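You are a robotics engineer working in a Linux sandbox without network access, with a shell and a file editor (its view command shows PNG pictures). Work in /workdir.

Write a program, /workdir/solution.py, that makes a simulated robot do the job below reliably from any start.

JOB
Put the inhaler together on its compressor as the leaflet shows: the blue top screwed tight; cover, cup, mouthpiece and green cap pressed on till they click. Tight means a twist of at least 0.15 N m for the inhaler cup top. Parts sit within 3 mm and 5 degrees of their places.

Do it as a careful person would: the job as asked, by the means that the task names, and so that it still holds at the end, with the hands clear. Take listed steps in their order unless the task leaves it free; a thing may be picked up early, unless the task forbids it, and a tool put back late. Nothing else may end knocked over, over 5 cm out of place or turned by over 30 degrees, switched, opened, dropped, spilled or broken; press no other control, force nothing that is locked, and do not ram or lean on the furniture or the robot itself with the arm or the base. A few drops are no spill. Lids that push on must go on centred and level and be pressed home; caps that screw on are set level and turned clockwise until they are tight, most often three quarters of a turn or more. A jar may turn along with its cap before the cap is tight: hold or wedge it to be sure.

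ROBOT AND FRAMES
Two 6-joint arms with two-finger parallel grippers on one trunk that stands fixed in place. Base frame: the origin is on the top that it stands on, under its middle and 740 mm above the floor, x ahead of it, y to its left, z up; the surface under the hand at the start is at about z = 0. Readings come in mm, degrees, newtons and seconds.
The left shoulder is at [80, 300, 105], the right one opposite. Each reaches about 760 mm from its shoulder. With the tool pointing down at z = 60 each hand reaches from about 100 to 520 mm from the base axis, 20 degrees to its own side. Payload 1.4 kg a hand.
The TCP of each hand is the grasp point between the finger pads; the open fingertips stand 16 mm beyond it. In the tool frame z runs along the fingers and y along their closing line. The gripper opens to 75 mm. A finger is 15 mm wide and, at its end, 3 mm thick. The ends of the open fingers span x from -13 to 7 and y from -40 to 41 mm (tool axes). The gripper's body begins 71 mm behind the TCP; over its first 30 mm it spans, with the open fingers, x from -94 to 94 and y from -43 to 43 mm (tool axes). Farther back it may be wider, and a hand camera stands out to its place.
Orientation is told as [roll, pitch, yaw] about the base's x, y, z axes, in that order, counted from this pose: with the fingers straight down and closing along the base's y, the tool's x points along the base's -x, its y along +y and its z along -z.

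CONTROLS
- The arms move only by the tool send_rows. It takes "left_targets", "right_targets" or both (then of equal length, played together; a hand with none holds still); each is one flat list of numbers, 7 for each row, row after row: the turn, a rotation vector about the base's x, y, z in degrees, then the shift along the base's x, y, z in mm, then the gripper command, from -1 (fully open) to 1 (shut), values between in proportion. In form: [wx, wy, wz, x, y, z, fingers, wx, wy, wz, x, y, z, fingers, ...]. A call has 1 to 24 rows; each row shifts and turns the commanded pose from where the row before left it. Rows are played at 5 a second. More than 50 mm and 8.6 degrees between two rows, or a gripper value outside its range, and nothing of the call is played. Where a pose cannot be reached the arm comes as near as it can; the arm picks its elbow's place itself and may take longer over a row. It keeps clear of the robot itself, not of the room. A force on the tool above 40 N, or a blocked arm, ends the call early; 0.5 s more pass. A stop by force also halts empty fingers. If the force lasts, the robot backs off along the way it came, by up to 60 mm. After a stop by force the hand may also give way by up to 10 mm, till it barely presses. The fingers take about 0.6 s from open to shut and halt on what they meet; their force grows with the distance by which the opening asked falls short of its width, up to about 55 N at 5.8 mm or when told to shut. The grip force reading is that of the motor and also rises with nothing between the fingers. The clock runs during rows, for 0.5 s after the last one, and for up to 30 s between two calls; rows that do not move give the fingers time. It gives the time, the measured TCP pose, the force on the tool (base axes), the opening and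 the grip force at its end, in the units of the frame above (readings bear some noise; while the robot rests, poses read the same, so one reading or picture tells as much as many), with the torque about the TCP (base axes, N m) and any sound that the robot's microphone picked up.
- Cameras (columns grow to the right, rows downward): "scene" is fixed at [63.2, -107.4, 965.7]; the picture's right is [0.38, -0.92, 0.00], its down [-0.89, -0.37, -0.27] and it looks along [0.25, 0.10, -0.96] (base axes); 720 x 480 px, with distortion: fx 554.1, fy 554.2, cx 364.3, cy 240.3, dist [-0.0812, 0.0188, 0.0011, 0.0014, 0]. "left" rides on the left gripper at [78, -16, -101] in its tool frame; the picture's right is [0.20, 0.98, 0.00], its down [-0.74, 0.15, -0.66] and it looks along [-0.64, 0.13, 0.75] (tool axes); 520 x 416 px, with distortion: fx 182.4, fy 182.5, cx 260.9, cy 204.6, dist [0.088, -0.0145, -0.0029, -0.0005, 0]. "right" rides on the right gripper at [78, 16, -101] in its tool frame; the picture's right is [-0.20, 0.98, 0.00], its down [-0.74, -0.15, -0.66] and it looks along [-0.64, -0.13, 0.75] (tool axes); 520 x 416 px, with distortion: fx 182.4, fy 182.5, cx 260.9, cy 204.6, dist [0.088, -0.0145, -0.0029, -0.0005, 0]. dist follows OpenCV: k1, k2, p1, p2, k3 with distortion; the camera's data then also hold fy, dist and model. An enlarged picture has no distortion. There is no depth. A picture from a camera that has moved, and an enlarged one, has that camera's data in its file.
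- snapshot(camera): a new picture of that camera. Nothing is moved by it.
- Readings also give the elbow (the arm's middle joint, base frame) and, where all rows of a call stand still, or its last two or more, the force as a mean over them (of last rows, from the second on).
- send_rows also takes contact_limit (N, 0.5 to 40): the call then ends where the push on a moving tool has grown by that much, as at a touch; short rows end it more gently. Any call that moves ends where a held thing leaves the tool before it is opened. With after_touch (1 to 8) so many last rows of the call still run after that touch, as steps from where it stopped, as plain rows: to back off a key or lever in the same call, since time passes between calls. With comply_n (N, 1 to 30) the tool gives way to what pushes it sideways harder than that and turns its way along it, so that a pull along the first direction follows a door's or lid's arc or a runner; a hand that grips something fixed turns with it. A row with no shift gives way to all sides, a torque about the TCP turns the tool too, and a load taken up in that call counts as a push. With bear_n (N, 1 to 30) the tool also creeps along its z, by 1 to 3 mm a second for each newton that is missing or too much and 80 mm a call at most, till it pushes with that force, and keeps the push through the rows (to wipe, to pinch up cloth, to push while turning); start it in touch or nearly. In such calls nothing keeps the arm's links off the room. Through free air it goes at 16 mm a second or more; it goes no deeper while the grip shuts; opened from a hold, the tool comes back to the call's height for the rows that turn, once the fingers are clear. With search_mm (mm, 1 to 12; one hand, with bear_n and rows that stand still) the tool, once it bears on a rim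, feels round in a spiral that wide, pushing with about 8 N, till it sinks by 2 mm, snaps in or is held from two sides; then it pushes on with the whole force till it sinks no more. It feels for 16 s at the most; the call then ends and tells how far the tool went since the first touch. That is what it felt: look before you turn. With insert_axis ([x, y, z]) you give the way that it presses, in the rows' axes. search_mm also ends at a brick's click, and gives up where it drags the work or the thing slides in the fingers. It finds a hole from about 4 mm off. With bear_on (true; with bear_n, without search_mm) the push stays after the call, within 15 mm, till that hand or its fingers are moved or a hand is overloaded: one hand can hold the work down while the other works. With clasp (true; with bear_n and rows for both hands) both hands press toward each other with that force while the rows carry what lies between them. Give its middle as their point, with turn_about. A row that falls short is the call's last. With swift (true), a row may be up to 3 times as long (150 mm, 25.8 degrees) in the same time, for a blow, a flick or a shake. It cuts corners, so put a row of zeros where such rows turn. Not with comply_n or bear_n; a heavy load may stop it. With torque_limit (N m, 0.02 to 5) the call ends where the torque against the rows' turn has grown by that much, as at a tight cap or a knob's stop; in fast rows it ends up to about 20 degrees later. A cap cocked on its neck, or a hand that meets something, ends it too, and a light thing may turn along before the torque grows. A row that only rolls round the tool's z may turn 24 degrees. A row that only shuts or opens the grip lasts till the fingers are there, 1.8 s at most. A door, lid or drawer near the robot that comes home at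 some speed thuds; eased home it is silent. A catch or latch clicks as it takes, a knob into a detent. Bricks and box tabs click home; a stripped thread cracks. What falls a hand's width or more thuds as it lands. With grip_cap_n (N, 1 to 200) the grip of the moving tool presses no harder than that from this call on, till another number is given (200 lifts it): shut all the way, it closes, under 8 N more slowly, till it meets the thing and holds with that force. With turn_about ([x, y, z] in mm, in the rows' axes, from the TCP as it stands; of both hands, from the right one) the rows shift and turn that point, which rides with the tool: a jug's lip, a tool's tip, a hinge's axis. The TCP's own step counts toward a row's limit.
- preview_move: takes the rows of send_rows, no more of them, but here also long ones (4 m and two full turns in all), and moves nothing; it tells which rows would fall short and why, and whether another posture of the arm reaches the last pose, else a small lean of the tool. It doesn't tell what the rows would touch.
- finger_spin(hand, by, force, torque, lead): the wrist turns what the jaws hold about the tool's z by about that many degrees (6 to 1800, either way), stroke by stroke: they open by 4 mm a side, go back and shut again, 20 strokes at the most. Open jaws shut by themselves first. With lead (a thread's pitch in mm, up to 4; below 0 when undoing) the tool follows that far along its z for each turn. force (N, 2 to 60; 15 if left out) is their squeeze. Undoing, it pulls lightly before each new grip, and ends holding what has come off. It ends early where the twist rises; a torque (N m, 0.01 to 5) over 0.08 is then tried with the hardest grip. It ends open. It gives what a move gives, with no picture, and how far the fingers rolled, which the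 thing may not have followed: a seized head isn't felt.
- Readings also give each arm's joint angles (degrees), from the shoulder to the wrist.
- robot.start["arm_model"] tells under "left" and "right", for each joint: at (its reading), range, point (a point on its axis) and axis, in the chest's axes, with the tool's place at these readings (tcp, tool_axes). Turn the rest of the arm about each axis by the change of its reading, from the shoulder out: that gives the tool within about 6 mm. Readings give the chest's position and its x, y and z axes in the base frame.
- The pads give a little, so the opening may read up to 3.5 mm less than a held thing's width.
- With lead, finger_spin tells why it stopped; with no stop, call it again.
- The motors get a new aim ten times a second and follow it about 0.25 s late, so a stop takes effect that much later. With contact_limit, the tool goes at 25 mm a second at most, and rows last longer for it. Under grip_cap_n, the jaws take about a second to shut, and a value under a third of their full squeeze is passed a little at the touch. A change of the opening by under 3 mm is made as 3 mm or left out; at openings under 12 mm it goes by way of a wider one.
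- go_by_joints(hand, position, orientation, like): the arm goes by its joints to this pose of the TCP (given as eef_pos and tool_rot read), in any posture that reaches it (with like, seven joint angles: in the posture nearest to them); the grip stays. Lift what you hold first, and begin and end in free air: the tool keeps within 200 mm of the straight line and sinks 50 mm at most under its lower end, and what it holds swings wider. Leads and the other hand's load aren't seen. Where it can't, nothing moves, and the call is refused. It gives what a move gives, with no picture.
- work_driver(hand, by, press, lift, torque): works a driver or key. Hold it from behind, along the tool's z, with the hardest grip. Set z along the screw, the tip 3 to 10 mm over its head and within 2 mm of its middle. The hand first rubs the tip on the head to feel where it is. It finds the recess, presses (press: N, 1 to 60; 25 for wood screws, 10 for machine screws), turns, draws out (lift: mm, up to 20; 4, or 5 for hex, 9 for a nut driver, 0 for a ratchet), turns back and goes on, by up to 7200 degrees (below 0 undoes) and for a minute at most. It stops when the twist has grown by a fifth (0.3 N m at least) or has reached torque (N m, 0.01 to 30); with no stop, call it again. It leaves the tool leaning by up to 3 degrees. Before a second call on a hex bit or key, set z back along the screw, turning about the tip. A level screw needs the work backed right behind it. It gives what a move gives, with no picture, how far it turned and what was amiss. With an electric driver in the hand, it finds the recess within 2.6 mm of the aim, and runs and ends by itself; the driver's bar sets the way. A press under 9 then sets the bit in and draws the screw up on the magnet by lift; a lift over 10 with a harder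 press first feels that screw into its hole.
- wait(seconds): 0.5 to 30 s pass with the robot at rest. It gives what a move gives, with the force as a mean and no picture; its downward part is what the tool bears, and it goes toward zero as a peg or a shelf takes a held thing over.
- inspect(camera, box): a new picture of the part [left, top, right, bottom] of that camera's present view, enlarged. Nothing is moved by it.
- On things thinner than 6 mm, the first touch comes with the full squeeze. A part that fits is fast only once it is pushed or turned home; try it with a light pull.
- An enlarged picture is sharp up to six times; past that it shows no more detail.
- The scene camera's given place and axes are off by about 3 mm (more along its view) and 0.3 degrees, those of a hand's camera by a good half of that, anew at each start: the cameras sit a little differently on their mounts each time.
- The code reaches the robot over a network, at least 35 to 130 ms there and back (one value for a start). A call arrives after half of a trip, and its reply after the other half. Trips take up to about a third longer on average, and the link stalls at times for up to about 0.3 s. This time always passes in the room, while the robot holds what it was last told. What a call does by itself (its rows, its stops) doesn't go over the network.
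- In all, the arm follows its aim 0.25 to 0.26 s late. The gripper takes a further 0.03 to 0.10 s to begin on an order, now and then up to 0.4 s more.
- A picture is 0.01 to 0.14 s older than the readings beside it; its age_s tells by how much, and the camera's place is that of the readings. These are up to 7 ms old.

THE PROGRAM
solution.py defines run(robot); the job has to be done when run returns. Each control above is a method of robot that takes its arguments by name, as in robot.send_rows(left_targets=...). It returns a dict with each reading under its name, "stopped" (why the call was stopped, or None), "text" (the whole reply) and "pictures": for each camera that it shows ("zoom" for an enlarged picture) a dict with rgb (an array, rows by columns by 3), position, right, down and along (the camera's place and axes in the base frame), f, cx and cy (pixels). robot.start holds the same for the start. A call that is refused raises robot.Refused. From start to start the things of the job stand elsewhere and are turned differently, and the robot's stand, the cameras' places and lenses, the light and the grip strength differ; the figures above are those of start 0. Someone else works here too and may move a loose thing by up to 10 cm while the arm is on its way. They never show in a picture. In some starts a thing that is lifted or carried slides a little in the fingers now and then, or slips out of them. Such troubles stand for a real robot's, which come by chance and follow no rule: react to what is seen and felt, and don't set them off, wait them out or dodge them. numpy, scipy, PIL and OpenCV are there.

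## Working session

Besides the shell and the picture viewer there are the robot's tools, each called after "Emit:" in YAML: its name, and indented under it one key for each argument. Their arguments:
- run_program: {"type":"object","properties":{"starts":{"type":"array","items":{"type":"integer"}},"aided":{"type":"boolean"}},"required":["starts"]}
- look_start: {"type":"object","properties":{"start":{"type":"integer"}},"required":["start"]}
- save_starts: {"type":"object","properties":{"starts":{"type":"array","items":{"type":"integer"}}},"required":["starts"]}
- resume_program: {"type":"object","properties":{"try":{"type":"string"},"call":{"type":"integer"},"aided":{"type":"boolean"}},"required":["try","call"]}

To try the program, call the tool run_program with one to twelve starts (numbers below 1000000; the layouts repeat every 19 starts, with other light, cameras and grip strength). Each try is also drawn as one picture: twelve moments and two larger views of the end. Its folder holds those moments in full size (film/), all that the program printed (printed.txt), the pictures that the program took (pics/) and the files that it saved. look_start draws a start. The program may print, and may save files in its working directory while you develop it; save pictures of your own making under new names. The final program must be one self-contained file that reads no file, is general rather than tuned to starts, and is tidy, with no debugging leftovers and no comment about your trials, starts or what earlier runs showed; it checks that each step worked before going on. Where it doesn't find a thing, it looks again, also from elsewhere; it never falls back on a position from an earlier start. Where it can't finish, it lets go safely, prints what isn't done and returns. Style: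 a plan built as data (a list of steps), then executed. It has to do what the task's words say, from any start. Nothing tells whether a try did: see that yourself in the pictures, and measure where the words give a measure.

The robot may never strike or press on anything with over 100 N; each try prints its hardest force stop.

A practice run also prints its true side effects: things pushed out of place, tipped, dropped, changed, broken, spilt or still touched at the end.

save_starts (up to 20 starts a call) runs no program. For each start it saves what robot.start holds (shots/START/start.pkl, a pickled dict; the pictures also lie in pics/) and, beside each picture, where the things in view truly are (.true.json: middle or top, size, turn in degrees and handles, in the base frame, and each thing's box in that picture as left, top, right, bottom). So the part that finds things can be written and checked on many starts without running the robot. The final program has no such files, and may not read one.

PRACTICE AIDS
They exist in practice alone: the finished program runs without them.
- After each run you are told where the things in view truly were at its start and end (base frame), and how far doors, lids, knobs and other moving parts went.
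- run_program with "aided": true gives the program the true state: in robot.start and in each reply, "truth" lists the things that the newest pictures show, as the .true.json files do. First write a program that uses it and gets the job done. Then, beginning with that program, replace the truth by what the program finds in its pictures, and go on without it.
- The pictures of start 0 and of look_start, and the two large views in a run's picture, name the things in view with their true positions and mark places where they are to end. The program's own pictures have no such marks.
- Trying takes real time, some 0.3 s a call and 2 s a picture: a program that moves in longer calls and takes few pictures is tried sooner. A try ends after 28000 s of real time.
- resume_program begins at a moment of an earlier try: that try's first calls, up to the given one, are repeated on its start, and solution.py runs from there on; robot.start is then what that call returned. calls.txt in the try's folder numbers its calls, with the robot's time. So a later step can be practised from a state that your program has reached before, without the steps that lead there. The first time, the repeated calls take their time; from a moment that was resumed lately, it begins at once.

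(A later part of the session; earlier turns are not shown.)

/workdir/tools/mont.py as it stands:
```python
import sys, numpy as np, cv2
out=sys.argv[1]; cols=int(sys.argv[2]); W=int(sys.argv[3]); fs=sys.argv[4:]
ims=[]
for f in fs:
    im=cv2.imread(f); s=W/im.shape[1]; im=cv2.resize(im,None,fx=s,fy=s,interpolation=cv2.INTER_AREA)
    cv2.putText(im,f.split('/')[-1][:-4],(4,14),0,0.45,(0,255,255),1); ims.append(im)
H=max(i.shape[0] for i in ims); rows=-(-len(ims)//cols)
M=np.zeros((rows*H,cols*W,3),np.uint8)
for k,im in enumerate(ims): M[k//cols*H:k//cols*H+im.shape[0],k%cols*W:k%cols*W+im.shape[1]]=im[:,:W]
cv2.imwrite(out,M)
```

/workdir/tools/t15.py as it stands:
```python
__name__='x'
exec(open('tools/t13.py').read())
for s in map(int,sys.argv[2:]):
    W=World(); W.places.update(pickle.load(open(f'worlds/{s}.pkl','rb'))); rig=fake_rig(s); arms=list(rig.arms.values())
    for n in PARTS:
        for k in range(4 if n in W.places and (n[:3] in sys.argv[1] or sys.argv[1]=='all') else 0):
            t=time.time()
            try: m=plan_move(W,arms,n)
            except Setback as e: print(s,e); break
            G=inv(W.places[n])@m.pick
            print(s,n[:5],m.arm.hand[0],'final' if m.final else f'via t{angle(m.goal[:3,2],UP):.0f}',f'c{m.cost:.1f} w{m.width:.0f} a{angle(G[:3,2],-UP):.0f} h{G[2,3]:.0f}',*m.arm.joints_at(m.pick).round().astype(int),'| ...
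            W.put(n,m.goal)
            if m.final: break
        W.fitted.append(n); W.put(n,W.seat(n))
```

```bash
cd /workdir && sed -i 's/G=inv(W.places\[n\])@m.pick/G=inv(m.start)@m.pick/; s/c{m.cost:.1f} //; s/m.arm.joints_at(m.place)/m.arm.joints_at(m.goal@inv(m.start)@m.pick)/' tools/t15.py && python tools/t15.py fil,cup 1 2 7 2>&1 | tail -12
```

```text
1 filte r final w19 a20 h28 67 25 100 52 110 -99 | 14 24 86 66 70 103 3s
1 cup r final w38 a70 h35 1 19 110 71 88 4 | 55 -12 140 7 151 40 1s
2 filte l final w19 a20 h28 65 17 112 58 109 -68 | 45 22 89 65 110 -103 3s
2 cup r final w38 a60 h23 27 23 111 68 69 42 | 65 48 56 37 140 44 1s
7 filte l final w19 a60 h24 19 7 136 66 82 14 | 38 -14 142 -7 101 6 1s
7 cup r final w38 a70 h17 49 22 106 60 72 65 | 59 10 126 -14 140 26 1s
```

Emit:
run_program:
  starts: [20,21,38,23]
  aided: true

```text
start 20: the program ran to its end; ended at 582 s after 360 calls; force stops 0; side effects: none; picture: runs/016_start20/film.png
truly, at the start (base frame, mm): inhaler compressor middle [385.0, -127.0, 49.0], turned -164.0 degrees; felt air filter middle [301.0, 12.0, 19.0], turned -45.0 degrees; mist jet cone middle [447.0, 13.0, 31.0], turned 7.0 degrees; air filter cover middle [229.0, 129.0, 21.0], turned -143.0 degrees; inhaler medicine cup middle [256.0, -292.0, 27.0], turned -2.0 degrees; inhaler cup top middle [446.0, -337.0, 29.0], turned -67.0 degrees; inhaler mouthpiece middle [374.0, -240.0, 20.0], turned 23.0 degrees; air valve cap middle [218.0, 202.0, 7.0], turned -61.0 degrees; blue work board middle [335.0, -103.0, 11.0], turned -92.0 degrees; inhaler leaflet middle [598.0, -125.0, 133.0], turned -91.0 degrees
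truly, at the end (base frame, mm): inhaler compressor middle [385.0, -127.0, 49.0], turned -164.0 degrees; air filter cover middle [430.0, -114.0, 89.0], turned -91.0 degrees; inhaler medicine cup middle [347.0, -138.0, 100.0], turned -118.0 degrees; inhaler cup top middle [347.0, -138.0, 136.0], turned -14.0 degrees; inhaler mouthpiece middle [342.0, -120.0, 164.0], turned -163.0 degrees; air valve cap middle [347.0, -138.0, 185.0], turned -44.0 degrees; blue work board middle [335.0, -103.0, 11.0], turned -92.0 degrees
truly, parts that move: left sliding door slides from 0 (shut) to 519 (open) mm: 519 at the start, 519 to 519 on the way, 519 at the end
The inhaler is put together.

start 21: the program ran to its end; ended at 646 s after 537 calls; force stops 0; side effects: none; picture: runs/016_start21/film.png
truly, at the start (base frame, mm): inhaler compressor middle [408.0, 136.0, 49.0], turned 92.0 degrees; felt air filter middle [265.0, 87.0, 19.0], turned 27.0 degrees; mist jet cone middle [429.0, 14.0, 31.0], turned 126.0 degrees; air filter cover middle [447.0, 333.0, 21.0], turned -165.0 degrees; inhaler medicine cup middle [228.0, -117.0, 27.0], turned -14.0 degrees; inhaler cup top middle [429.0, -139.0, 29.0], turned 35.0 degrees; inhaler mouthpiece middle [324.0, 42.0, 20.0], turned -75.0 degrees; air valve cap middle [205.0, 408.0, 7.0], turned -35.0 degrees; blue work board middle [335.0, 93.0, 11.0], turned -88.0 degrees; inhaler leaflet middle [595.0, 97.0, 133.0], turned -90.0 degrees
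truly, at the end (base frame, mm): inhaler compressor middle [408.0, 136.0, 49.0], turned 92.0 degrees; mist jet cone middle [407.0, 176.0, 115.0], turned 49.0 degrees; air filter cover middle [410.0, 90.0, 89.0], turned 93.0 degrees; inhaler medicine cup middle [407.0, 176.0, 100.0], turned -159.0 degrees; inhaler cup top middle [429.0, -139.0, 29.0], turned 35.0 degrees; inhaler mouthpiece middle [324.0, 42.0, 21.0], turned -78.0 degrees; air valve cap middle [205.0, 408.0, 7.0], turned -35.0 degrees
truly, parts that move: left sliding door slides from 0 (shut) to 519 (open) mm: 519 at the start, 519 to 519 on the way, 519 at the end
Stopped: the cone could not be fitted.
Not fitted: cone, top, mouthpiece, cap

start 38: the program ran to its end; ended at 1714 s after 1117 calls; force stops 0; side effects: none; picture: runs/016_start38/film.png
truly, at the start (base frame, mm): inhaler compressor middle [418.0, -25.0, 49.0], turned 89.0 degrees; felt air filter middle [185.0, 12.0, 9.0], turned -91.0 degrees; mist jet cone middle [352.0, 183.0, 31.0], turned -60.0 degrees; air filter cover middle [290.0, 127.0, 21.0], turned 45.0 degrees; inhaler medicine cup middle [286.0, -98.0, 27.0], turned -12.0 degrees; inhaler cup top middle [369.0, -220.0, 29.0], turned -138.0 degrees; inhaler mouthpiece middle [371.0, -152.0, 31.0], turned -94.0 degrees; air valve cap middle [265.0, 263.0, 15.0], turned 148.0 degrees; blue work board middle [335.0, 11.0, 11.0], turned -94.0 degrees; inhaler leaflet middle [614.0, -44.0, 133.0], turned -88.0 degrees
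truly, at the end (base frame, mm): inhaler compressor middle [417.0, -25.0, 49.0], turned 89.0 degrees; mist jet cone middle [418.0, 15.0, 115.0], turned -16.0 degrees; air filter cover middle [416.0, -71.0, 89.0], turned -17.0 degrees; inhaler medicine cup middle [418.0, 15.0, 100.0], turned -178.0 degrees; inhaler cup top middle [418.0, 15.0, 136.0], turned -146.0 degrees; inhaler mouthpiece middle [437.0, 15.0, 164.0], turned 89.0 degrees; air valve cap middle [418.0, 15.0, 185.0], turned 155.0 degrees
truly, parts that move: left sliding door slides from 0 (shut) to 519 (open) mm: 519 at the start, 519 to 519 on the way, 519 at the end
The inhaler is put together.

start 23: the program ran to its end; ended at 867 s after 594 calls; force stops 0; side effects: none; picture: runs/016_start23/film.png
truly, at the start (base frame, mm): inhaler compressor middle [339.0, 60.0, 49.0], turned -90.0 degrees; felt air filter middle [305.0, 176.0, 19.0], turned 175.0 degrees; mist jet cone middle [435.0, 170.0, 31.0], turned 171.0 degrees; air filter cover middle [228.0, 193.0, 21.0], turned 66.0 degrees; inhaler medicine cup middle [188.0, 146.0, 22.0], turned 112.0 degrees; inhaler cup top middle [375.0, -203.0, 29.0], turned 58.0 degrees; inhaler mouthpiece middle [454.0, 17.0, 20.0], turned 167.0 degrees; air valve cap middle [206.0, 334.0, 11.0], turned -179.0 degrees; blue work board middle [339.0, 60.0, 11.0], turned -90.0 degrees; inhaler leaflet middle [614.0, 53.0, 133.0], turned -91.0 degrees
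truly, at the end (base frame, mm): inhaler compressor middle [339.0, 60.0, 49.0], turned -90.0 degrees; mist jet cone middle [339.0, 20.0, 115.0], turned -69.0 degrees; air filter cover middle [339.0, 106.0, 89.0], turned -84.0 degrees; inhaler medicine cup middle [339.0, 20.0, 100.0], turned -109.0 degrees; inhaler cup top middle [339.0, 20.0, 136.0], turned 87.0 degrees; inhaler mouthpiece middle [487.0, -29.0, 17.0], turned -12.0 degrees; air valve cap middle [206.0, 334.0, 11.0], turned -177.0 degrees
truly, parts that move: left sliding door slides from 0 (shut) to 519 (open) mm: 519 at the start, 519 to 519 on the way, 519 at the end
Stopped: the mouthpiece could not be fitted.
Not fitted: mouthpiece, cap
```

```bash
cd /workdir; grep -v ' wide \| close \|  grip \|recognise' runs/016_start20/log.txt | sed -n '/DONE cone/,$p' | cut -c1-170 | sed 's/the commanded pose.*//' | grep -v '>> send_rows stopped'
```

```text
[ 232.0] DONE cone real 250
[ 232.0] plan top right final w 22.7 alpha 30 h 43 q [ -7  11 110  31  80 -19] [ 25  -2 100  58  73 -33] 2.1s
[ 260.0] seat top miss [ 2.5 -1.6 18.7] tilt 1.6  top true [348.0, -140.0, 156.0] yaw -16.0 tilt 3 z [134.0, 179.0]
[ 267.1] seat top miss [-1.2  0.9 13.4] tilt 0.9  top true [345.0, -137.0, 151.0] yaw -16.0 tilt 1 z [129.0, 173.0]
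[ 275.1] seat top miss [ 0.3 -1.1 13.1] tilt 0.1  top true [347.0, -139.0, 151.0] yaw -16.0 tilt 1 z [129.0, 172.0]
[ 277.1] seat top miss [ 1.  -0.8 12.5] tilt 0.2  top true [347.0, -139.0, 150.0] yaw -16.0 tilt 1 z [129.0, 172.0]
[ 283.8] seat top miss [-0.5  0.3 12.6] tilt 0.6  top true [346.0, -138.0, 150.0] yaw -16.0 tilt 1 z [129.0, 172.0]
[ 286.4]   push - [0.1 1.6 7.4] F [ 4.3 -0.5  5.4] op 21.6
[ 292.5] stroke 75.0/75 off [-1.4  0.5  4.2] F [-3.  -2.2  2.7] Mz 0.07 op 21.6 20.7
[ 296.2] onseat top 0.39 [-0.3  0.1  6.9] tilt 0.3 yaw 0.0 ov099 top true [347.0, -138.0, 144.0] yaw -88.0 tilt 0 z [123.0, 165.0]
[ 305.5] onseat top 0.47 [0.1 0.7 6.2] tilt 0.5 yaw -0.0 ov103 top true [347.0, -138.0, 144.0] yaw -88.0 tilt 0 z [123.0, 165.0]
[ 321.1] stroke 150.0/150.0 off [-3.4  4.   2.8] F [-3.  -1.5  0.2] Mz 0.06 op 41.9 16.4
[ 323.7]   twist 0.04 Mz after 0.03 op 57.8
[ 345.6] stroke 150.0/150.0 off [-2.7  3.8  0.7] F [-4.  -2.2 -0.4] Mz 0.1 op 41.9 17.0
[ 348.1]   twist 0.07 Mz after 0.05 op 57.8
[ 369.7] stroke 150.0/150.0 off [-3.3  4.4  0.4] F [-3.5 -2.7 -0.6] Mz 0.1 op 41.9 16.4
[ 372.2]   twist 0.08 Mz after 0.04 op 57.8
[ 393.6] stroke 150.0/150.0 off [-2.8  3.8  0.9] F [-4.3 -2.2 -0.5] Mz 0.1 op 41.9 17.0
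[ 396.1]   twist 0.07 Mz after 0.06 op 57.8
[ 417.7] stroke 150.0/150.0 off [-3.   4.2 -0.2] F [-3.3 -2.2 -0.3] Mz 0.05 op 42.1 16.8
[ 420.3]   twist 0.09 Mz after 0.0 op 58.1
[ 441.8] stroke 150.0/150.0 off [-3.2  3.7  0.2] F [-2.8 -2.3  0.2] Mz 0.08 op 41.9 16.2
[ 444.2]   twist 0.05 Mz after 0.04 op 57.8
[ 464.1] SETBACK the right arm stopped: stopped in row 6 (right hand): the torque grew by the amount asked; 
[ 467.0] stroke 120.0/150.0 off [-8.2  3.5 -0.3] F [-3.2 -3.4 -2.7] Mz 0.38 op 42.4 19.5
[ 469.5]   twist 0.31 Mz after 0.07 op 57.5
[ 471.8] onseat top 0.35 [-0.2  0.1 -1.8] tilt 0.2 yaw -0.0 ov107 top true [347.0, -138.0, 136.0] yaw -14.0 tilt 0 z [115.0, 157.0]
[ 471.8] DONE top real 539
[ 471.8] plan mouthpiece right final w 22.0 alpha 80 h 48 q [-13   4 128  33  68  55] [ 13 -38 150  -9  57  -6] 3.8s
[ 500.9] seat mouthpiece miss [-4.7 -0.5 28.5] tilt 0.5 yaw -0.0 mouthpiece true [337.0, -120.0, 192.0] yaw -164.0 tilt 0 z [169.0, 215.0]
[ 504.4] seat mouthpiece miss [ 0.5 -0.1 21.1] tilt 0.2 yaw -0.3 mouthpiece true [343.0, -120.0, 184.0] yaw -164.0 tilt 1 z [161.0, 208.0]
[ 507.4]   push - [ 4.1  2.4 10.6] F [-0.1  1.7  4.2] op 21.1
[ 508.7]   push 6 [2.4 1.6 2.2] F [0.7 1.5 7.3] op 21.1
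[ 510.1]   push 9 [ 1.4  1.2 -2.1] F [0.6 1.8 7.7] op 21.1
[ 511.4]   push 12 [ 0.9  0.9 -3.6] F [ 2.1  1.9 11.2] op 21.1
[ 512.9]   push 15 [ 0.5  0.7 -5.6] F [ 2.3  0.4 13.6] op 21.1
[ 514.3]    >> send_rows None snap
[ 514.3]   push 18 [ -2.9  -1.8 -13.5] F [-0.9  0.2 15.7] op 21.1
[ 516.0]   push 30 [ 0.1 -0.7 -2.5] F [-2.  -0.4 -0.4] op 21.1
[ 519.7] onseat mouthpiece 0.56 [-0.8 -0.4  0.3] tilt 1.3 yaw 1.2 ov121 mouthpiece true [342.0, -120.0, 164.0] yaw -163.0 tilt 1 z [140.0, 187.0]
[ 519.7] DONE mouthpiece real 600
[ 519.7] plan cap right final w 28.8 alpha 30 h 19 q [ 75  43  70  39 106  28] [ 24  -1  90  66  74 -32] 1.2s
[ 543.8] seat cap miss [ 0.3  5.5 22.8] tilt 0.7  cap true [346.0, -133.0, 209.0] yaw -45.0 tilt 2 z [202.0, 216.0]
[ 548.8] seat cap miss [ 0.4 -1.2 15. ] tilt 0.2  cap true [346.0, -140.0, 201.0] yaw -44.0 tilt 1 z [195.0, 208.0]
[ 553.6] seat cap miss [ 0.5 -0.8 10.9] tilt 0.2  cap true [346.0, -139.0, 197.0] yaw -44.0 tilt 1 z [191.0, 204.0]
[ 558.2] seat cap miss [ 0.   0.4 12.5] tilt 0.7  cap true [346.0, -138.0, 199.0] yaw -44.0 tilt 1 z [192.0, 206.0]
[ 561.5]   push - [0.6 1.6 1.1] F [2.9 1.2 2. ] op 27.8
[ 562.8]   push 6 [ 0.2  0.9 -0.5] F [3.4 0.2 6.9] op 27.8
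[ 564.2]   push 9 [ 0.   0.4 -1. ] F [2.9 1.3 9.1] op 27.8
[ 565.5]   push 12 [-0.7 -0.1 -1.7] F [ 1.2 -0.2 11. ] op 27.8
[ 567.0]   push 15 [-1.3 -0.9 -2.3] F [ 1.1  0.4 14.8] op 27.8
[ 568.4]    >> send_rows None snap
[ 568.4]   push 18 [-1.9 -1.  -4.1] F [-0.5  0.3 14.2] op 27.8
[ 570.2]   push 30 [ 0.3  1.5 -1.3] F [-1.   0.3 -2.1] op 27.8
[ 573.7] onseat cap 0.63 [ 0.7  0.4 -1.1] tilt 0.9 yaw -0.0 ov140 cap true [347.0, -138.0, 185.0] yaw -44.0 tilt 0 z [179.0, 192.0]
[ 573.7] DONE cap real 674
[ 581.8] The inhaler is put together.
```

```bash
cd /workdir && grep -v ' wide \| close \|  grip \|seat .* miss\| push ' runs/016_start21/log.txt | sed -n '/DONE cover/,$p' | cut -c1-170 | head -24; echo; grep 'SETBACK\|DONE\|plan \|twist' runs/016_start38/log.txt | cut -c1-120 | awk '{k=$0; sub(/^\[ *[0-9.]*\]/,"",k); if (k!=p) print; p=k}' | head -60
```

```text
[ 165.6] DONE cover real 185
[ 165.6] plan cup left via [257.  157.   26.9] tilt 90 w 37.8 alpha 100 h 5 q [68 40 70 65 98 50] [ 39  -2 126  58  80 -95] 7.7s
[ 178.6]  recognise cup 0.66 [ 224.4 -115.6   29.7] tilt 90 dir -19 0.5s ov055 cup true [229.0, -114.0, 27.0] yaw 71.0 tilt 90 z [5.0, 49.0]
[ 204.4] plan cup left final w 37.8 alpha 60 h 35 q [ 70  11 124  60 117 -60] [ 39   2 117  33 145  58] 0.8s
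[ 209.1]  recognise cup 0.80 [235.1 139.1  28.5] tilt 90 dir -135 0.4s ov060 cup true [239.0, 141.0, 27.0] yaw -45.0 tilt 90 z [4.0, 50.0]
[ 251.7]    >> send_rows None snap
[ 257.4] onseat cup 0.36 [-0.1 -0.1 -0.1] tilt 0.6 yaw 0.0 ov074 cup true [407.0, 176.0, 100.0] yaw -159.0 tilt 0 z [76.0, 124.0]
[ 257.4] DONE cup real 283
[ 257.4] plan cone left final w 12.0 alpha 30 h 49 q [ 43  39  67  65 119  73] [ 13  11  88  65  65 -54] 0.6s
[ 262.5]  recognise cone 0.70 [426.2  12.6  30.9] tilt 0 dir -169 0.2s ov076 cone true [429.0, 14.0, 31.0] yaw 126.0 tilt 0 z [8.0, 54.0]
[ 351.9] SETBACK the cone doesn't go onto its seat
[ 351.9] cone: the cone doesn't go onto its seat; trying again
[ 353.1] plan cone left final w 12.0 alpha 30 h 49 q [ 12  13  78  75  64 -55] [ 14   8  93  58  70 -38] 0.2s
[ 409.6] SETBACK the cone doesn't go onto its seat
[ 409.6] cone: the cone doesn't go onto its seat; trying again
[ 410.8] plan cone left final w 12.0 alpha 30 h 49 q [ 14  10  83  66  70 -38] [ 14   8  93  58  70 -38] 0.2s
[ 490.3] SETBACK the cone doesn't go onto its seat
[ 490.3] cone: the cone doesn't go onto its seat; trying again
[ 491.5] plan cone left final w 12.0 alpha 30 h 49 q [ 13   9  84  66  70 -39] [ 12  12  88  65  64 -55] 0.2s
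[ 572.9] SETBACK the cone doesn't go onto its seat
[ 572.9] cone: the cone doesn't go onto its seat; trying again
[ 574.1] plan cone left final w 12.0 alpha 30 h 49 q [ 12  13  79  74  64 -56] [ 14   8  93  58  70 -38] 0.2s
[ 620.5] onseat cone none ov210 cone true [407.0, 176.0, 115.0] yaw 49.0 tilt 0 z [92.0, 138.0]
[ 620.5] SETBACK the cone isn't on its seat

[  48.1] plan filter left via [267.8  27.8  17.3] tilt 90 w 18.6 alpha 80 h 10 q [ 55  23 105  59  81  57] [ 65  26  99 
[  88.3] plan filter left final w 18.6 alpha 70 h 23 q [ 70  31  92  66 107 -61] [ 45  14 123 -26  89   2] 0.8s
[ 135.8] DONE filter real 138
[ 135.8] plan cover left final w 37.0 alpha 30 h 22 q [ 40  -8 136  26 102  26] [ 42  41  57  57  74 -26] 1.2s
[ 201.6] DONE cover real 211
[ 201.6] plan cup left via [267.  107.   26.9] tilt 90 w 37.8 alpha 100 h 5 q [ 59  40  70  61  85 -18] [ 45   7 117  56
[ 238.7] plan cup left final w 37.8 alpha 60 h 35 q [ 71  22 110  63 115 -58] [ 53  19  98  30 142  53] 0.6s
[ 309.9] DONE cup real 327
[ 309.9] plan cone left final w 12.0 alpha 30 h 49 q [ 12  12 106  64  59 -90] [ 35  25  71  57  76 -20] 0.6s
[ 355.9] SETBACK the cone doesn't go onto its seat
[ 357.1] plan cone left final w 12.0 alpha 30 h 49 q [ 35  27  61  65  77 -20] [ 35  25  72  56  76 -20] 0.2s
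[ 398.2] DONE cone real 420
[ 398.2] plan top left final w 22.7 alpha 40 h 43 q [58 51 54 35 88  2] [ 44  20  78  51 115  39] 2.2s
[ 413.6] SETBACK the top isn't in the hand
[ 430.6] plan top right final w 22.7 alpha 40 h 43 q [  1  10 113  56  50 -89] [ 36  23  75  49  67 -31] 2.2s
[ 514.1]   twist 0.10 Mz after 0.05 op 57.4
[ 535.0]   twist -0.00 Mz after 0.06 op 57.2
[ 557.1]   twist 0.05 Mz after 0.05 op 57.8
[ 579.2]   twist 0.12 Mz after 0.01 op 57.4
[ 601.0]   twist 0.05 Mz after 0.04 op 57.4
[ 622.1]   twist 0.04 Mz after 0.07 op 57.2
[ 643.2]   twist 0.06 Mz after 0.04 op 57.4
[ 664.1]   twist 0.04 Mz after 0.05 op 57.4
[ 681.1] SETBACK the right arm stopped: stopped in row 17 (right hand): the torque grew by the amount asked; the command
[ 686.5]   twist 0.63 Mz after 0.05 op 57.8
[ 688.8] DONE top real 785
[ 688.8] plan mouthpiece right via [260.   0.   8.] tilt 0 w 28.9 alpha 0 h 39 q [19 28 87 65 89 43] [ 62  18 102  61  8
[ 731.4] plan mouthpiece right final w 28.9 alpha 40 h 35 q [ 66   9 116  36 126  64] [ 48  26  64  61 118  45] 0.5s
[ 791.8] plan mouthpiece left via [260.   22.9  22.4] tilt 90 w 28.9 alpha 130 h 1 q [ 55   4 130   7  96  17] [ 43   6 
[ 860.6] plan mouthpiece left via [260.   22.8  22.4] tilt 90 w 28.9 alpha 130 h 1 q [ 55   4 130   7  97  17] [ 43   6 
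[ 928.5] plan mouthpiece right via [250. -90.   8.] tilt 0 w 22.0 alpha -50 h 54 q [-56  28  96  47  50 -63] [ 81  -6 14
[ 954.2] SETBACK the mouthpiece keeps eluding the hand
[1006.7] plan mouthpiece right via [272.9 -90.   22.4] tilt 90 w 28.9 alpha -80 h 7 q [ 55  26  92  64  79 -81] [ 40   5
[1091.5] plan mouthpiece left via [260.   22.8  22.4] tilt 90 w 28.9 alpha 130 h 1 q [ 55   4 130   7  96  17] [ 43   6 
[1158.9] plan mouthpiece right via [250. -90.   8.] tilt 0 w 22.0 alpha -50 h 54 q [-56  28  97  46  50 -64] [  81   -6 
[1232.7] plan mouthpiece right via [250. -90.   8.] tilt 0 w 22.0 alpha -50 h 54 q [-56  28  96  47  50 -64] [  81   -6 
[1257.9] SETBACK the mouthpiece keeps eluding the hand
[1309.3] plan mouthpiece right via [260.   22.8  22.4] tilt 90 w 28.9 alpha -80 h 7 q [ 54  26  93  64  79 -82] [ 55  26
[1394.4] plan mouthpiece left via [260.   22.9  22.4] tilt 90 w 28.9 alpha 130 h 1 q [ 56   3 131   8  97  17] [ 43   6 
[1464.5] plan mouthpiece right via [272.9 -90.   22.4] tilt 90 w 28.9 alpha -80 h 7 q [ 54  26  93  65  79 -82] [ 39   5
[1552.9] plan mouthpiece left via [260.   22.8  22.4] tilt 90 w 28.9 alpha 130 h 1 q [ 55   5 128   7  90  14] [ 43   6 
[1588.3] plan mouthpiece left final w 22.0 alpha 80 h 48 q [ 71  38  81  64 115 -13] [ 26  -2 127 -22  54  -4] 4.4s
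[1636.2] DONE mouthpiece real 1792
[1636.2] plan cap left final w 28.8 alpha 30 h 18 q [ -3 -18 144  39  63 -55] [36 27 57 66 85 -4] 1.2s
[1703.7] DONE cap real 1877
```

```bash
cd /workdir && grep -v ' wide \| close ' runs/016_start21/log.txt | sed -n '/DONE cup/,/SETBACK/p' | cut -c1-150 | tail -22;  grep -v ' wide \| close ' runs/016_start21/log.txt | tail -14 | cut -c1-150
```

```text
[ 286.0] seat cone miss [-1.6 -0.3 37.9] tilt 0.5  cone true [404.0, 177.0, 156.0] yaw 23.0 tilt 3 z [132.0, 180.0]
[ 294.7]   grip cone sup 0.55 n 88 [ 0.  -0.2 -0.1] [ 0.1 -0.  -0. ] op 10.9 20.8 
[ 294.7] seat cone miss [-2.1  0.2 35.7] tilt 0.5  cone true [404.0, 178.0, 154.0] yaw 23.0 tilt 3 z [130.0, 178.0]
[ 303.3]   grip cone sup 0.60 n 88 [-0.  -0.1  0.3] [ 0.1  0.4 -0.1] op 10.9 20.6 
[ 303.3] seat cone miss [-0.8  1.  34.7] tilt 0.8  cone true [405.0, 179.0, 153.0] yaw 24.0 tilt 3 z [130.0, 177.0]
[ 309.5]   grip cone sup 0.58 n 87 [-0.  -0.1 -0. ] [ 0.3 -0.2 -0.1] op 10.9 20.3 
[ 309.5] seat cone miss [-1.1 -0.5 35.8] tilt 0.8  cone true [405.0, 177.0, 154.0] yaw 24.0 tilt 3 z [131.0, 178.0]
[ 317.7]   push - [ 2.1 -3.3 26.6] F [ 1.6  0.4 11.4] op 11.0
[ 319.9]   push - [ 1.1  1.6 36.1] F [-3.3  0.3 -2.6] op 11.0
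[ 319.9]   grip cone sup 0.62 n 88 [ 3.9 -2.5 -2.8] [ 2.3  6.1 -1.5] op 11.0 21.3 
[ 319.9] seat cone miss [-3.5  5.4 37.2] tilt 7.2  cone true [404.0, 181.0, 156.0] yaw 27.0 tilt 10 z [130.0, 181.0]
[ 325.9]   grip cone sup 0.64 n 75 [ 0.1  0.1 -0. ] [ 0.3  0.4 -0.2] op 11.0 21.7 
[ 325.9] seat cone miss [-1.4 -0.4 38.8] tilt 0.7  cone true [404.0, 177.0, 157.0] yaw 26.0 tilt 3 z [133.0, 181.0]
[ 328.6]   grip cone sup 0.64 n 76 [-0.1  0.1  0.2] [-0. -0.  0.] op 11.0 21.9 
[ 328.6] seat cone miss [-1.3 -0.7 36. ] tilt 0.1  cone true [404.0, 177.0, 154.0] yaw 26.0 tilt 3 z [131.0, 178.0]
[ 337.1]   grip cone sup 0.66 n 79 [0.  0.3 0.2] [-0.3  0.5  0.2] op 11.0 21.4 
[ 337.1] seat cone miss [-1.  -0.3 32.7] tilt 0.9  cone true [404.0, 178.0, 151.0] yaw 26.0 tilt 3 z [127.0, 175.0]
[ 345.7]   grip cone sup 0.63 n 77 [-0.1  0.3 -0. ] [-0.3 -0.2  0.2] op 11.0 20.7 
[ 345.7] seat cone miss [-0.7 -0.1 35.9] tilt 0.4  cone true [404.0, 178.0, 154.0] yaw 27.0 tilt 2 z [131.0, 178.0]
[ 349.7]   push - [ 2.2 -3.1 27. ] F [ 0.   0.4 11.8] op 11.0
[ 351.9]   push - [ 0.2  1.  35.4] F [-3.3  0.9 -2.5] op 11.0
[ 351.9] SETBACK the cone doesn't go onto its seat
[ 620.5] onseat cone none ov210 cone true [407.0, 176.0, 115.0] yaw 49.0 tilt 0 z [92.0, 138.0]
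[ 620.5] SETBACK the cone isn't on its seat
[ 620.5] cone: the cone isn't on its seat; trying again
[ 632.2]  recognise cone 0.55 [410.6 175.2  98.2] tilt 0 dir 30 0.6s ov211 cone true [407.0, 176.0, 115.0] yaw 49.0 tilt 0 z [92.0, 138.0]
[ 632.2] onseat cone 0.50 [-0.1  0.3 -0.3] tilt 0.3 yaw 0.0 ov212 cone true [407.0, 176.0, 115.0] yaw 49.0 tilt 0 z [92.0, 138.0]
[ 632.2] SETBACK no way to take the cone to its place
[ 632.2] cone: no way to take the cone to its place; trying again
[ 637.8] SETBACK no way to take the cone to its place
[ 637.8] cone: no way to take the cone to its place; trying again
[ 641.8] SETBACK no way to take the cone to its place
[ 641.8] cone: no way to take the cone to its place; trying again
[ 645.8] SETBACK the cone could not be fitted
[ 645.8] Stopped: the cone could not be fitted.
[ 645.8] Not fitted: cone, top, mouthpiece, cap
```

```bash
cd /workdir && grep -v ' wide \| close ' runs/016_start38/log.txt | sed -n '/DONE top/,/eluding/p' | cut -c1-190 | sed 's/mouthpiece/mp/g' | head -30; echo; grep -v ' wide \| close ' runs/016_start38/log.txt | sed -n '/DONE cone/,/plan top right/p' | cut -c1-190; echo;  grep -v ' wide \| close ' runs/016_start23/log.txt | sed -n '/DONE top/,$p' | cut -c1-190 | sed 's/mouthpiece/mp/g'| head -24
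```

```text
[ 688.8] DONE top real 785
[ 688.8] plan mp right via [260.   0.   8.] tilt 0 w 28.9 alpha 0 h 39 q [19 28 87 65 89 43] [ 62  18 102  61  89 -97] 8.5s
[ 704.1]  recognise mp 0.79 [ 384.1 -148.7   31.5] tilt 0 dir -176 0.6s ov165 mp true [371.0, -152.0, 31.0] yaw -94.0 tilt 0 z [8.0, 54.0]
[ 712.2]   grip mp sup 0.53 n 174 [1.  0.  0.1] [-0.5 -1.1 -0. ] op 27.4 20.9 ov166
[ 724.8]   grip mp sup 0.50 n 168 [-0.3  0.   0.2] [ 0.1 -0.1 -5.1] op 26.4 24.7 ov168
[ 731.4] plan mp right final w 28.9 alpha 40 h 35 q [ 66   9 116  36 126  64] [ 48  26  64  61 118  45] 0.5s
[ 741.1]  recognise mp 0.40 [278.3   2.1  30.4] tilt 0 dir 14 0.7s ov170 mp true [297.0, -1.0, 23.0] yaw 90.0 tilt 41 z [-16.0, 62.0]
[ 749.5]  recognise mp 0.31 [34.6  7.7 22.6] tilt 0 dir -85 0.7s ov171 mp true [297.0, -1.0, 23.0] yaw 90.0 tilt 41 z [-16.0, 62.0]
[ 749.5]  recognise mp 0.29 [511.1 154.2  23.3] tilt 0 dir -77 0.7s ov172 mp true [297.0, -1.0, 23.0] yaw 90.0 tilt 41 z [-16.0, 62.0]
[ 749.5]  recognise mp 0.28 [ 515.6 -177.7   22.7] tilt 0 dir 43 0.7s ov173 mp true [297.0, -1.0, 23.0] yaw 90.0 tilt 41 z [-16.0, 62.0]
[ 749.5]  recognise mp 0.32 [ 457.3 -109.6   97.5] tilt 5 dir 77 0.8s ov174 mp true [297.0, -1.0, 23.0] yaw 90.0 tilt 41 z [-16.0, 62.0]
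[ 749.5]  recognise mp 0.33 [431.7  59.6  93.3] tilt 89 dir 51 0.8s ov175 mp true [297.0, -1.0, 23.0] yaw 90.0 tilt 41 z [-16.0, 62.0]
[ 749.5]  recognise mp 0.28 [456.7 -73.5  97.8] tilt 2 dir -174 0.8s ov176 mp true [297.0, -1.0, 23.0] yaw 90.0 tilt 41 z [-16.0, 62.0]
[ 749.5] onseat mp none ov177 mp true [297.0, -1.0, 23.0] yaw 90.0 tilt 41 z [-16.0, 62.0]
[ 765.8]  recognise mp 0.30 [34.6  7.6 22.7] tilt 0 dir -126 0.7s ov178 mp true [297.0, -1.0, 23.0] yaw 90.0 tilt 41 z [-16.0, 62.0]
[ 765.8]  recognise mp 0.31 [ 68.8 354.6  23.1] tilt 0 dir 18 0.5s ov179 mp true [297.0, -1.0, 23.0] yaw 90.0 tilt 41 z [-16.0, 62.0]
[ 765.8]  recognise mp 0.28 [ 515.6 -177.7   22.7] tilt 0 dir 46 0.7s ov180 mp true [297.0, -1.0, 23.0] yaw 90.0 tilt 41 z [-16.0, 62.0]
[ 765.8]  recognise mp 0.32 [ 456.7 -109.7   96.6] tilt 11 dir -8 0.8s ov181 mp true [297.0, -1.0, 23.0] yaw 90.0 tilt 41 z [-16.0, 62.0]
[ 765.8]  recognise mp 0.24 [361.7  13.4  89.8] tilt 89 dir -97 0.7s ov182 mp true [297.0, -1.0, 23.0] yaw 90.0 tilt 41 z [-16.0, 62.0]
[ 765.8]  recognise mp 0.36 [482.9  14.9  86.5] tilt 83 dir -126 0.7s ov183 mp true [297.0, -1.0, 23.0] yaw 90.0 tilt 41 z [-16.0, 62.0]
[ 765.8] onseat mp none ov184 mp true [297.0, -1.0, 23.0] yaw 90.0 tilt 41 z [-16.0, 62.0]
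[ 775.9]  recognise mp 0.30 [ 80.5 377.4  14.5] tilt 90 dir -0 0.8s ov186 mp true [297.0, -1.0, 23.0] yaw 90.0 tilt 41 z [-16.0, 62.0]
[ 775.9]  recognise mp 0.23 [ 92.6 363.7  22.9] tilt 0 dir 111 0.7s ov187 mp true [297.0, -1.0, 23.0] yaw 90.0 tilt 41 z [-16.0, 62.0]
[ 775.9]  recognise mp 0.18 [245.7 269.   21.1] tilt 96 dir 175 0.6s ov188 mp true [297.0, -1.0, 23.0] yaw 90.0 tilt 41 z [-16.0, 62.0]
[ 775.9] onseat mp none ov189 mp true [297.0, -1.0, 23.0] yaw 90.0 tilt 41 z [-16.0, 62.0]
[ 783.5]  recognise mp 0.26 [509.9  68.7  14.3] tilt 90 dir 158 0.6s ov191 mp true [297.0, -1.0, 23.0] yaw 90.0 tilt 41 z [-16.0, 62.0]
[ 783.5]  recognise mp 0.29 [507.2 154.7  21.8] tilt 8 dir 83 0.5s ov192 mp true [297.0, -1.0, 23.0] yaw 90.0 tilt 41 z [-16.0, 62.0]
[ 783.5]  recognise mp 0.25 [502.1 106.2  21.8] tilt 7 dir -48 0.5s ov193 mp true [297.0, -1.0, 23.0] yaw 90.0 tilt 41 z [-16.0, 62.0]
[ 783.5]  recognise mp 0.27 [441.3  38.7  89.9] tilt 78 dir -47 0.8s ov194 mp true [297.0, -1.0, 23.0] yaw 90.0 tilt 41 z [-16.0, 62.0]
[ 783.5]  recognise mp 0.30 [460.4  62.8 100.8] tilt 19 dir -0 0.7s ov195 mp true [297.0, -1.0, 23.0] yaw 90.0 tilt 41 z [-16.0, 62.0]

[ 398.2] DONE cone real 420
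[ 398.2] plan top left final w 22.7 alpha 40 h 43 q [58 51 54 35 88  2] [ 44  20  78  51 115  39] 2.2s
[ 405.3]  recognise top 0.58 [ 363.7 -216.5   28.7] tilt 0 dir -37 0.4s ov135 top true [369.0, -220.0, 29.0] yaw -138.0 tilt 0 z [8.0, 50.0]
[ 413.6] SETBACK the top isn't in the hand
[ 413.6] top: the top isn't in the hand; trying again
[ 430.6]  recognise top 0.72 [ 366.2 -216.5   29.2] tilt 0 dir -154 0.7s ov136 top true [371.0, -222.0, 29.0] yaw -128.0 tilt 0 z [8.0, 50.0]
[ 430.6] plan top right final w 22.7 alpha 40 h 43 q [  1  10 113  56  50 -89] [ 36  23  75  49  67 -31] 2.2s

[ 784.5] DONE top real 935
[ 784.5] plan mp left via [260. 230.   8.] tilt 0 w 22.0 alpha -50 h 54 q [ 24  36  81  43  52 -75] [ 66   3 139  57 134 -58] 4.1s
[ 798.0]  recognise mp 0.59 [467.9  13.3  21. ] tilt 94 dir 79 0.6s ov230 mp true [456.0, 18.0, 21.0] yaw 129.0 tilt 94 z [2.0, 39.0]
[ 808.5] SETBACK the mp isn't in the hand
[ 808.5] mp: the mp isn't in the hand; trying again
[ 823.1]  recognise mp 0.30 [519.4 249.5  22.6] tilt 0 dir -164 0.6s ov231 mp true [487.0, -29.0, 17.0] yaw -12.0 tilt 84 z [0.0, 34.0]
[ 823.1]  recognise mp 0.73 [487.2 -11.1  16.9] tilt 83 dir 163 0.7s ov232 mp true [487.0, -29.0, 17.0] yaw -12.0 tilt 84 z [0.0, 34.0]
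[ 823.1] SETBACK no way to take the mp to its place
[ 823.1] mp: no way to take the mp to its place; trying again
[ 830.8] SETBACK no way to take the mp to its place
[ 830.8] mp: no way to take the mp to its place; trying again
[ 836.9] SETBACK no way to take the mp to its place
[ 836.9] mp: no way to take the mp to its place; trying again
[ 842.9] SETBACK no way to take the mp to its place
[ 842.9] mp: no way to take the mp to its place; trying again
[ 849.1] SETBACK no way to take the mp to its place
[ 849.1] mp: no way to take the mp to its place; trying again
[ 855.1] SETBACK no way to take the mp to its place
[ 855.1] mp: no way to take the mp to its place; trying again
[ 861.0] SETBACK no way to take the mp to its place
[ 861.0] mp: no way to take the mp to its place; trying again
[ 867.0] SETBACK the mp could not be fitted
[ 867.0] Stopped: the mp could not be fitted.
[ 867.0] Not fitted: mp, cap
```

```bash
cd /workdir && grep -n '' runs/016_start21/log.txt | sed -n '/DONE cup/,/ 294.7/p' | cut -c1-170 | tail -12; grep -B1 -A3 'ov135' runs/016_start38/log.txt | cut -c1-170; grep -B2 'ov230' runs/016_start23/log.txt | cut -c1-170; grep 'SETBACK\|plan' runs/016_start23/log.txt | head -16 | cut -c1-150; sed -n '/808.5/q;p' runs/016_start23/calls.txt | tail -9 | cut -c1-150
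```

```text
109:[ 262.5]   wide l ok sup 0.64 n 168 [-0.2 -0.7  2.2] [-0.  -0.1 -0.3] err [-0.4 -0.1  0.6 -1.4 -0.2 -2.  -5.7 -4.  -2.8] ov075
110:[ 262.5]  recognise cone 0.70 [426.2  12.6  30.9] tilt 0 dir -169 0.2s ov076 cone true [429.0, 14.0, 31.0] yaw 126.0 tilt 0 z [8.0, 54.0]
111:[ 272.1]   grip cone sup 0.48 n 126 [-1.3  0.8  0.7] [-0.6 -1.7  0.3] op 11.0 21.3 ov077
112:[ 280.8]   wide l ok sup 0.66 n 259 [ 1.5  5.  -0.9] [0.3 0.1 0.1] err [-0.2 -0.3  0.6 -1.4 -0.6 -1.9 -5.9 -5.8 -3.3] ov078
113:[ 280.8]   grip cone sup 0.60 n 79 [-1.3  0.   2.5] [ 0.1 -1.5 -0.1] op 11.0 20.8 
114:[ 280.8]   close l ok sup 0.58 n 230 [ 0.4  0.9 -0.5] [-0.2  0.2 -0.1] err [-0.1 -0.4  0.6 -1.4 -0.4 -1.7 -6.3 -6.9 -3.7] ov079 ov080
115:[ 280.8] seat cone miss [-3.5 -6.4 41.6] tilt 1.3  cone true [402.0, 171.0, 160.0] yaw 24.0 tilt 2 z [136.0, 183.0]
116:[ 286.0]   wide l ok sup 0.65 n 267 [-0.  -0.4  0.7] [-0.  -0.1  0. ] err [-0.1 -0.4  0.6 -1.4 -0.4 -1.7 -6.2 -6.8 -3.6] ov081
117:[ 286.0]   grip cone sup 0.59 n 84 [-0.2  0.   0.5] [ 0.   0.2 -0. ] op 11.0 20.9 
118:[ 286.0]   close l ok sup 0.57 n 258 [ 0.1 -0.1  0.3] [-0.2  0.1 -0.1] err [-0.1 -0.4  0.6 -1.4 -0.3 -1.7 -6.4 -7.  -3.9] ov082 ov083
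119:[ 286.0] seat cone miss [-1.6 -0.3 37.9] tilt 0.5  cone true [404.0, 177.0, 156.0] yaw 23.0 tilt 3 z [132.0, 180.0]
120:[ 294.7]   wide l ok sup 0.63 n 269 [-0.1  0.1  0.2] [ 0.1 -0.1  0.1] err [-0.1 -0.4  0.6 -1.4 -0.3 -1.7 -6.3 -7.  -3.8] ov084
[ 405.3]   wide l ok sup 0.67 n 141 [-2.  -4.9  3.9] [-0.6  0.   0. ] err [ 0.4  0.2 -0.1 -0.1  1.4 -3.4 -9.5  1.6 -2. ] ov134
[ 405.3]  recognise top 0.58 [ 363.7 -216.5   28.7] tilt 0 dir -37 0.4s ov135 top true [369.0, -220.0, 29.0] yaw -138.0 tilt 0 z [8.0, 50.0]
[ 413.6] SETBACK the top isn't in the hand
[ 413.6] top: the top isn't in the hand; trying again
[ 430.6]  recognise top 0.72 [ 366.2 -216.5   29.2] tilt 0 dir -154 0.7s ov136 top true [371.0, -222.0, 29.0] yaw -128.0 tilt 0 z [8.0, 50.0]
[ 784.5] plan mouthpiece left via [260. 230.   8.] tilt 0 w 22.0 alpha -50 h 54 q [ 24  36  81  43  52 -75] [ 66   3 139  57 134 -58] 4.1s
[ 798.0]   wide l ok sup 0.61 n 127 [-0.1 -1.9 -5.1] [ 0.7 -0.5 -0.4] err [-0.1 -0.2  1.1  2.9  0.6 -0.6  5.3 -2.  -2. ] ov229
[ 798.0]  recognise mouthpiece 0.59 [467.9  13.3  21. ] tilt 94 dir 79 0.6s ov230 mouthpiece true [456.0, 18.0, 21.0] yaw 129.0 tilt 94 z [2.0, 39.0]
[  13.1] plan filter left final w 18.6 alpha -10 h 28 q [ 13  -2 130  50  80 103] [  47    9  102   67  100 -103] 2.0s
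[  35.2] plan filter left final w 18.6 alpha -10 h 28 q [ -6  -1 128  49  80 100] [ 24  10 100  66  80 100] 1.9s
[  83.1] plan cover left final w 37.0 alpha 10 h 24 q [ 30 -16 138  51  99  75] [ 38  12  95  65  80 -66] 1.4s
[ 153.0] plan cup left final w 37.8 alpha 80 h 35 q [ 31 -20 144  41  78  48] [ 66  -5 148 -42 140  13] 1.0s
[ 162.2] plan cup left final w 37.8 alpha 70 h 17 q [ 90  -6 145  46 121 -68] [ 67   2 131  -4 149  39] 1.1s
[ 278.5] SETBACK the cup doesn't go onto its seat
[ 281.8] plan cup left final w 37.8 alpha 70 h 17 q [ 67  -1 121  11 150  42] [ 67   3 129  -1 150  42] 0.5s
[ 350.4] SETBACK the cup doesn't go onto its seat
[ 353.8] plan cup left final w 37.8 alpha 70 h 17 q [ 66  -2 121  11 149  42] [ 66   3 129  -1 150  42] 0.5s
[ 404.4] plan cone left final w 12.0 alpha -30 h 49 q [ 1 32 87 66 60 78] [ 65  15  92  65 119 -98] 0.6s
[ 480.2] plan top left final w 22.7 alpha 40 h 43 q [59 46 62 28 88 -1] [ 51  -2 103  36 102  16] 2.4s
[ 737.5] SETBACK the left arm stopped: stopped in row 9 (left hand): the torque grew by the amount asked; the commanded pose is now the measured one
[ 755.5] SETBACK the left arm stopped: stopped in row 4 (left hand): the torque grew by the amount asked; the commanded pose is now the measured one
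[ 776.9] SETBACK the left arm stopped: stopped in row 10 (left hand): the torque grew by the amount asked; the commanded pose is now the measured one
[ 784.5] plan mouthpiece left via [260. 230.   8.] tilt 0 w 22.0 alpha -50 h 54 q [ 24  36  81  43  52 -75] [ 66   3 139  57 134 -58] 4.1s
[ 808.5] SETBACK the mouthpiece isn't in the hand
563 796.2 s send_rows
564 798.0 s send_rows
565 798.1 s snapshot
566 798.4 s inspect
567 801.7 s send_rows
568 802.9 s send_rows
569 804.1 s send_rows
570 805.2 s send_rows
571 807.8 s send_rows
```

```bash
cd /workdir && python tools/mont.py /tmp/m.jpg 3 520 runs/016_start21/ov077.jpg runs/016_start21/ov083.jpg runs/016_start38/ov135.jpg runs/016_start23/ov229.jpg runs/016_start23/ov230.jpg runs/016_start38/ov134.jpg; ls runs/016_start23 | head -30 | tr '\n' ' '; ls runs/016_start23/pics | wc -l; du -sh runs
```

```text
calls.txt film film.png log.txt ov001.jpg ov002.jpg ov003.jpg ov004.jpg ov005.jpg ov006.jpg ov007.jpg ov008.jpg ov009.jpg ov010.jpg ov011.jpg ov012.jpg ov013.jpg ov014.jpg ov015.jpg ov016.jpg ov017.jpg ov018.jpg ov019.jpg ov020.jpg ov021.jpg ov022.jpg ov023.jpg ov024.jpg ov025.jpg ov026.jpg 382
1.5G	runs
```

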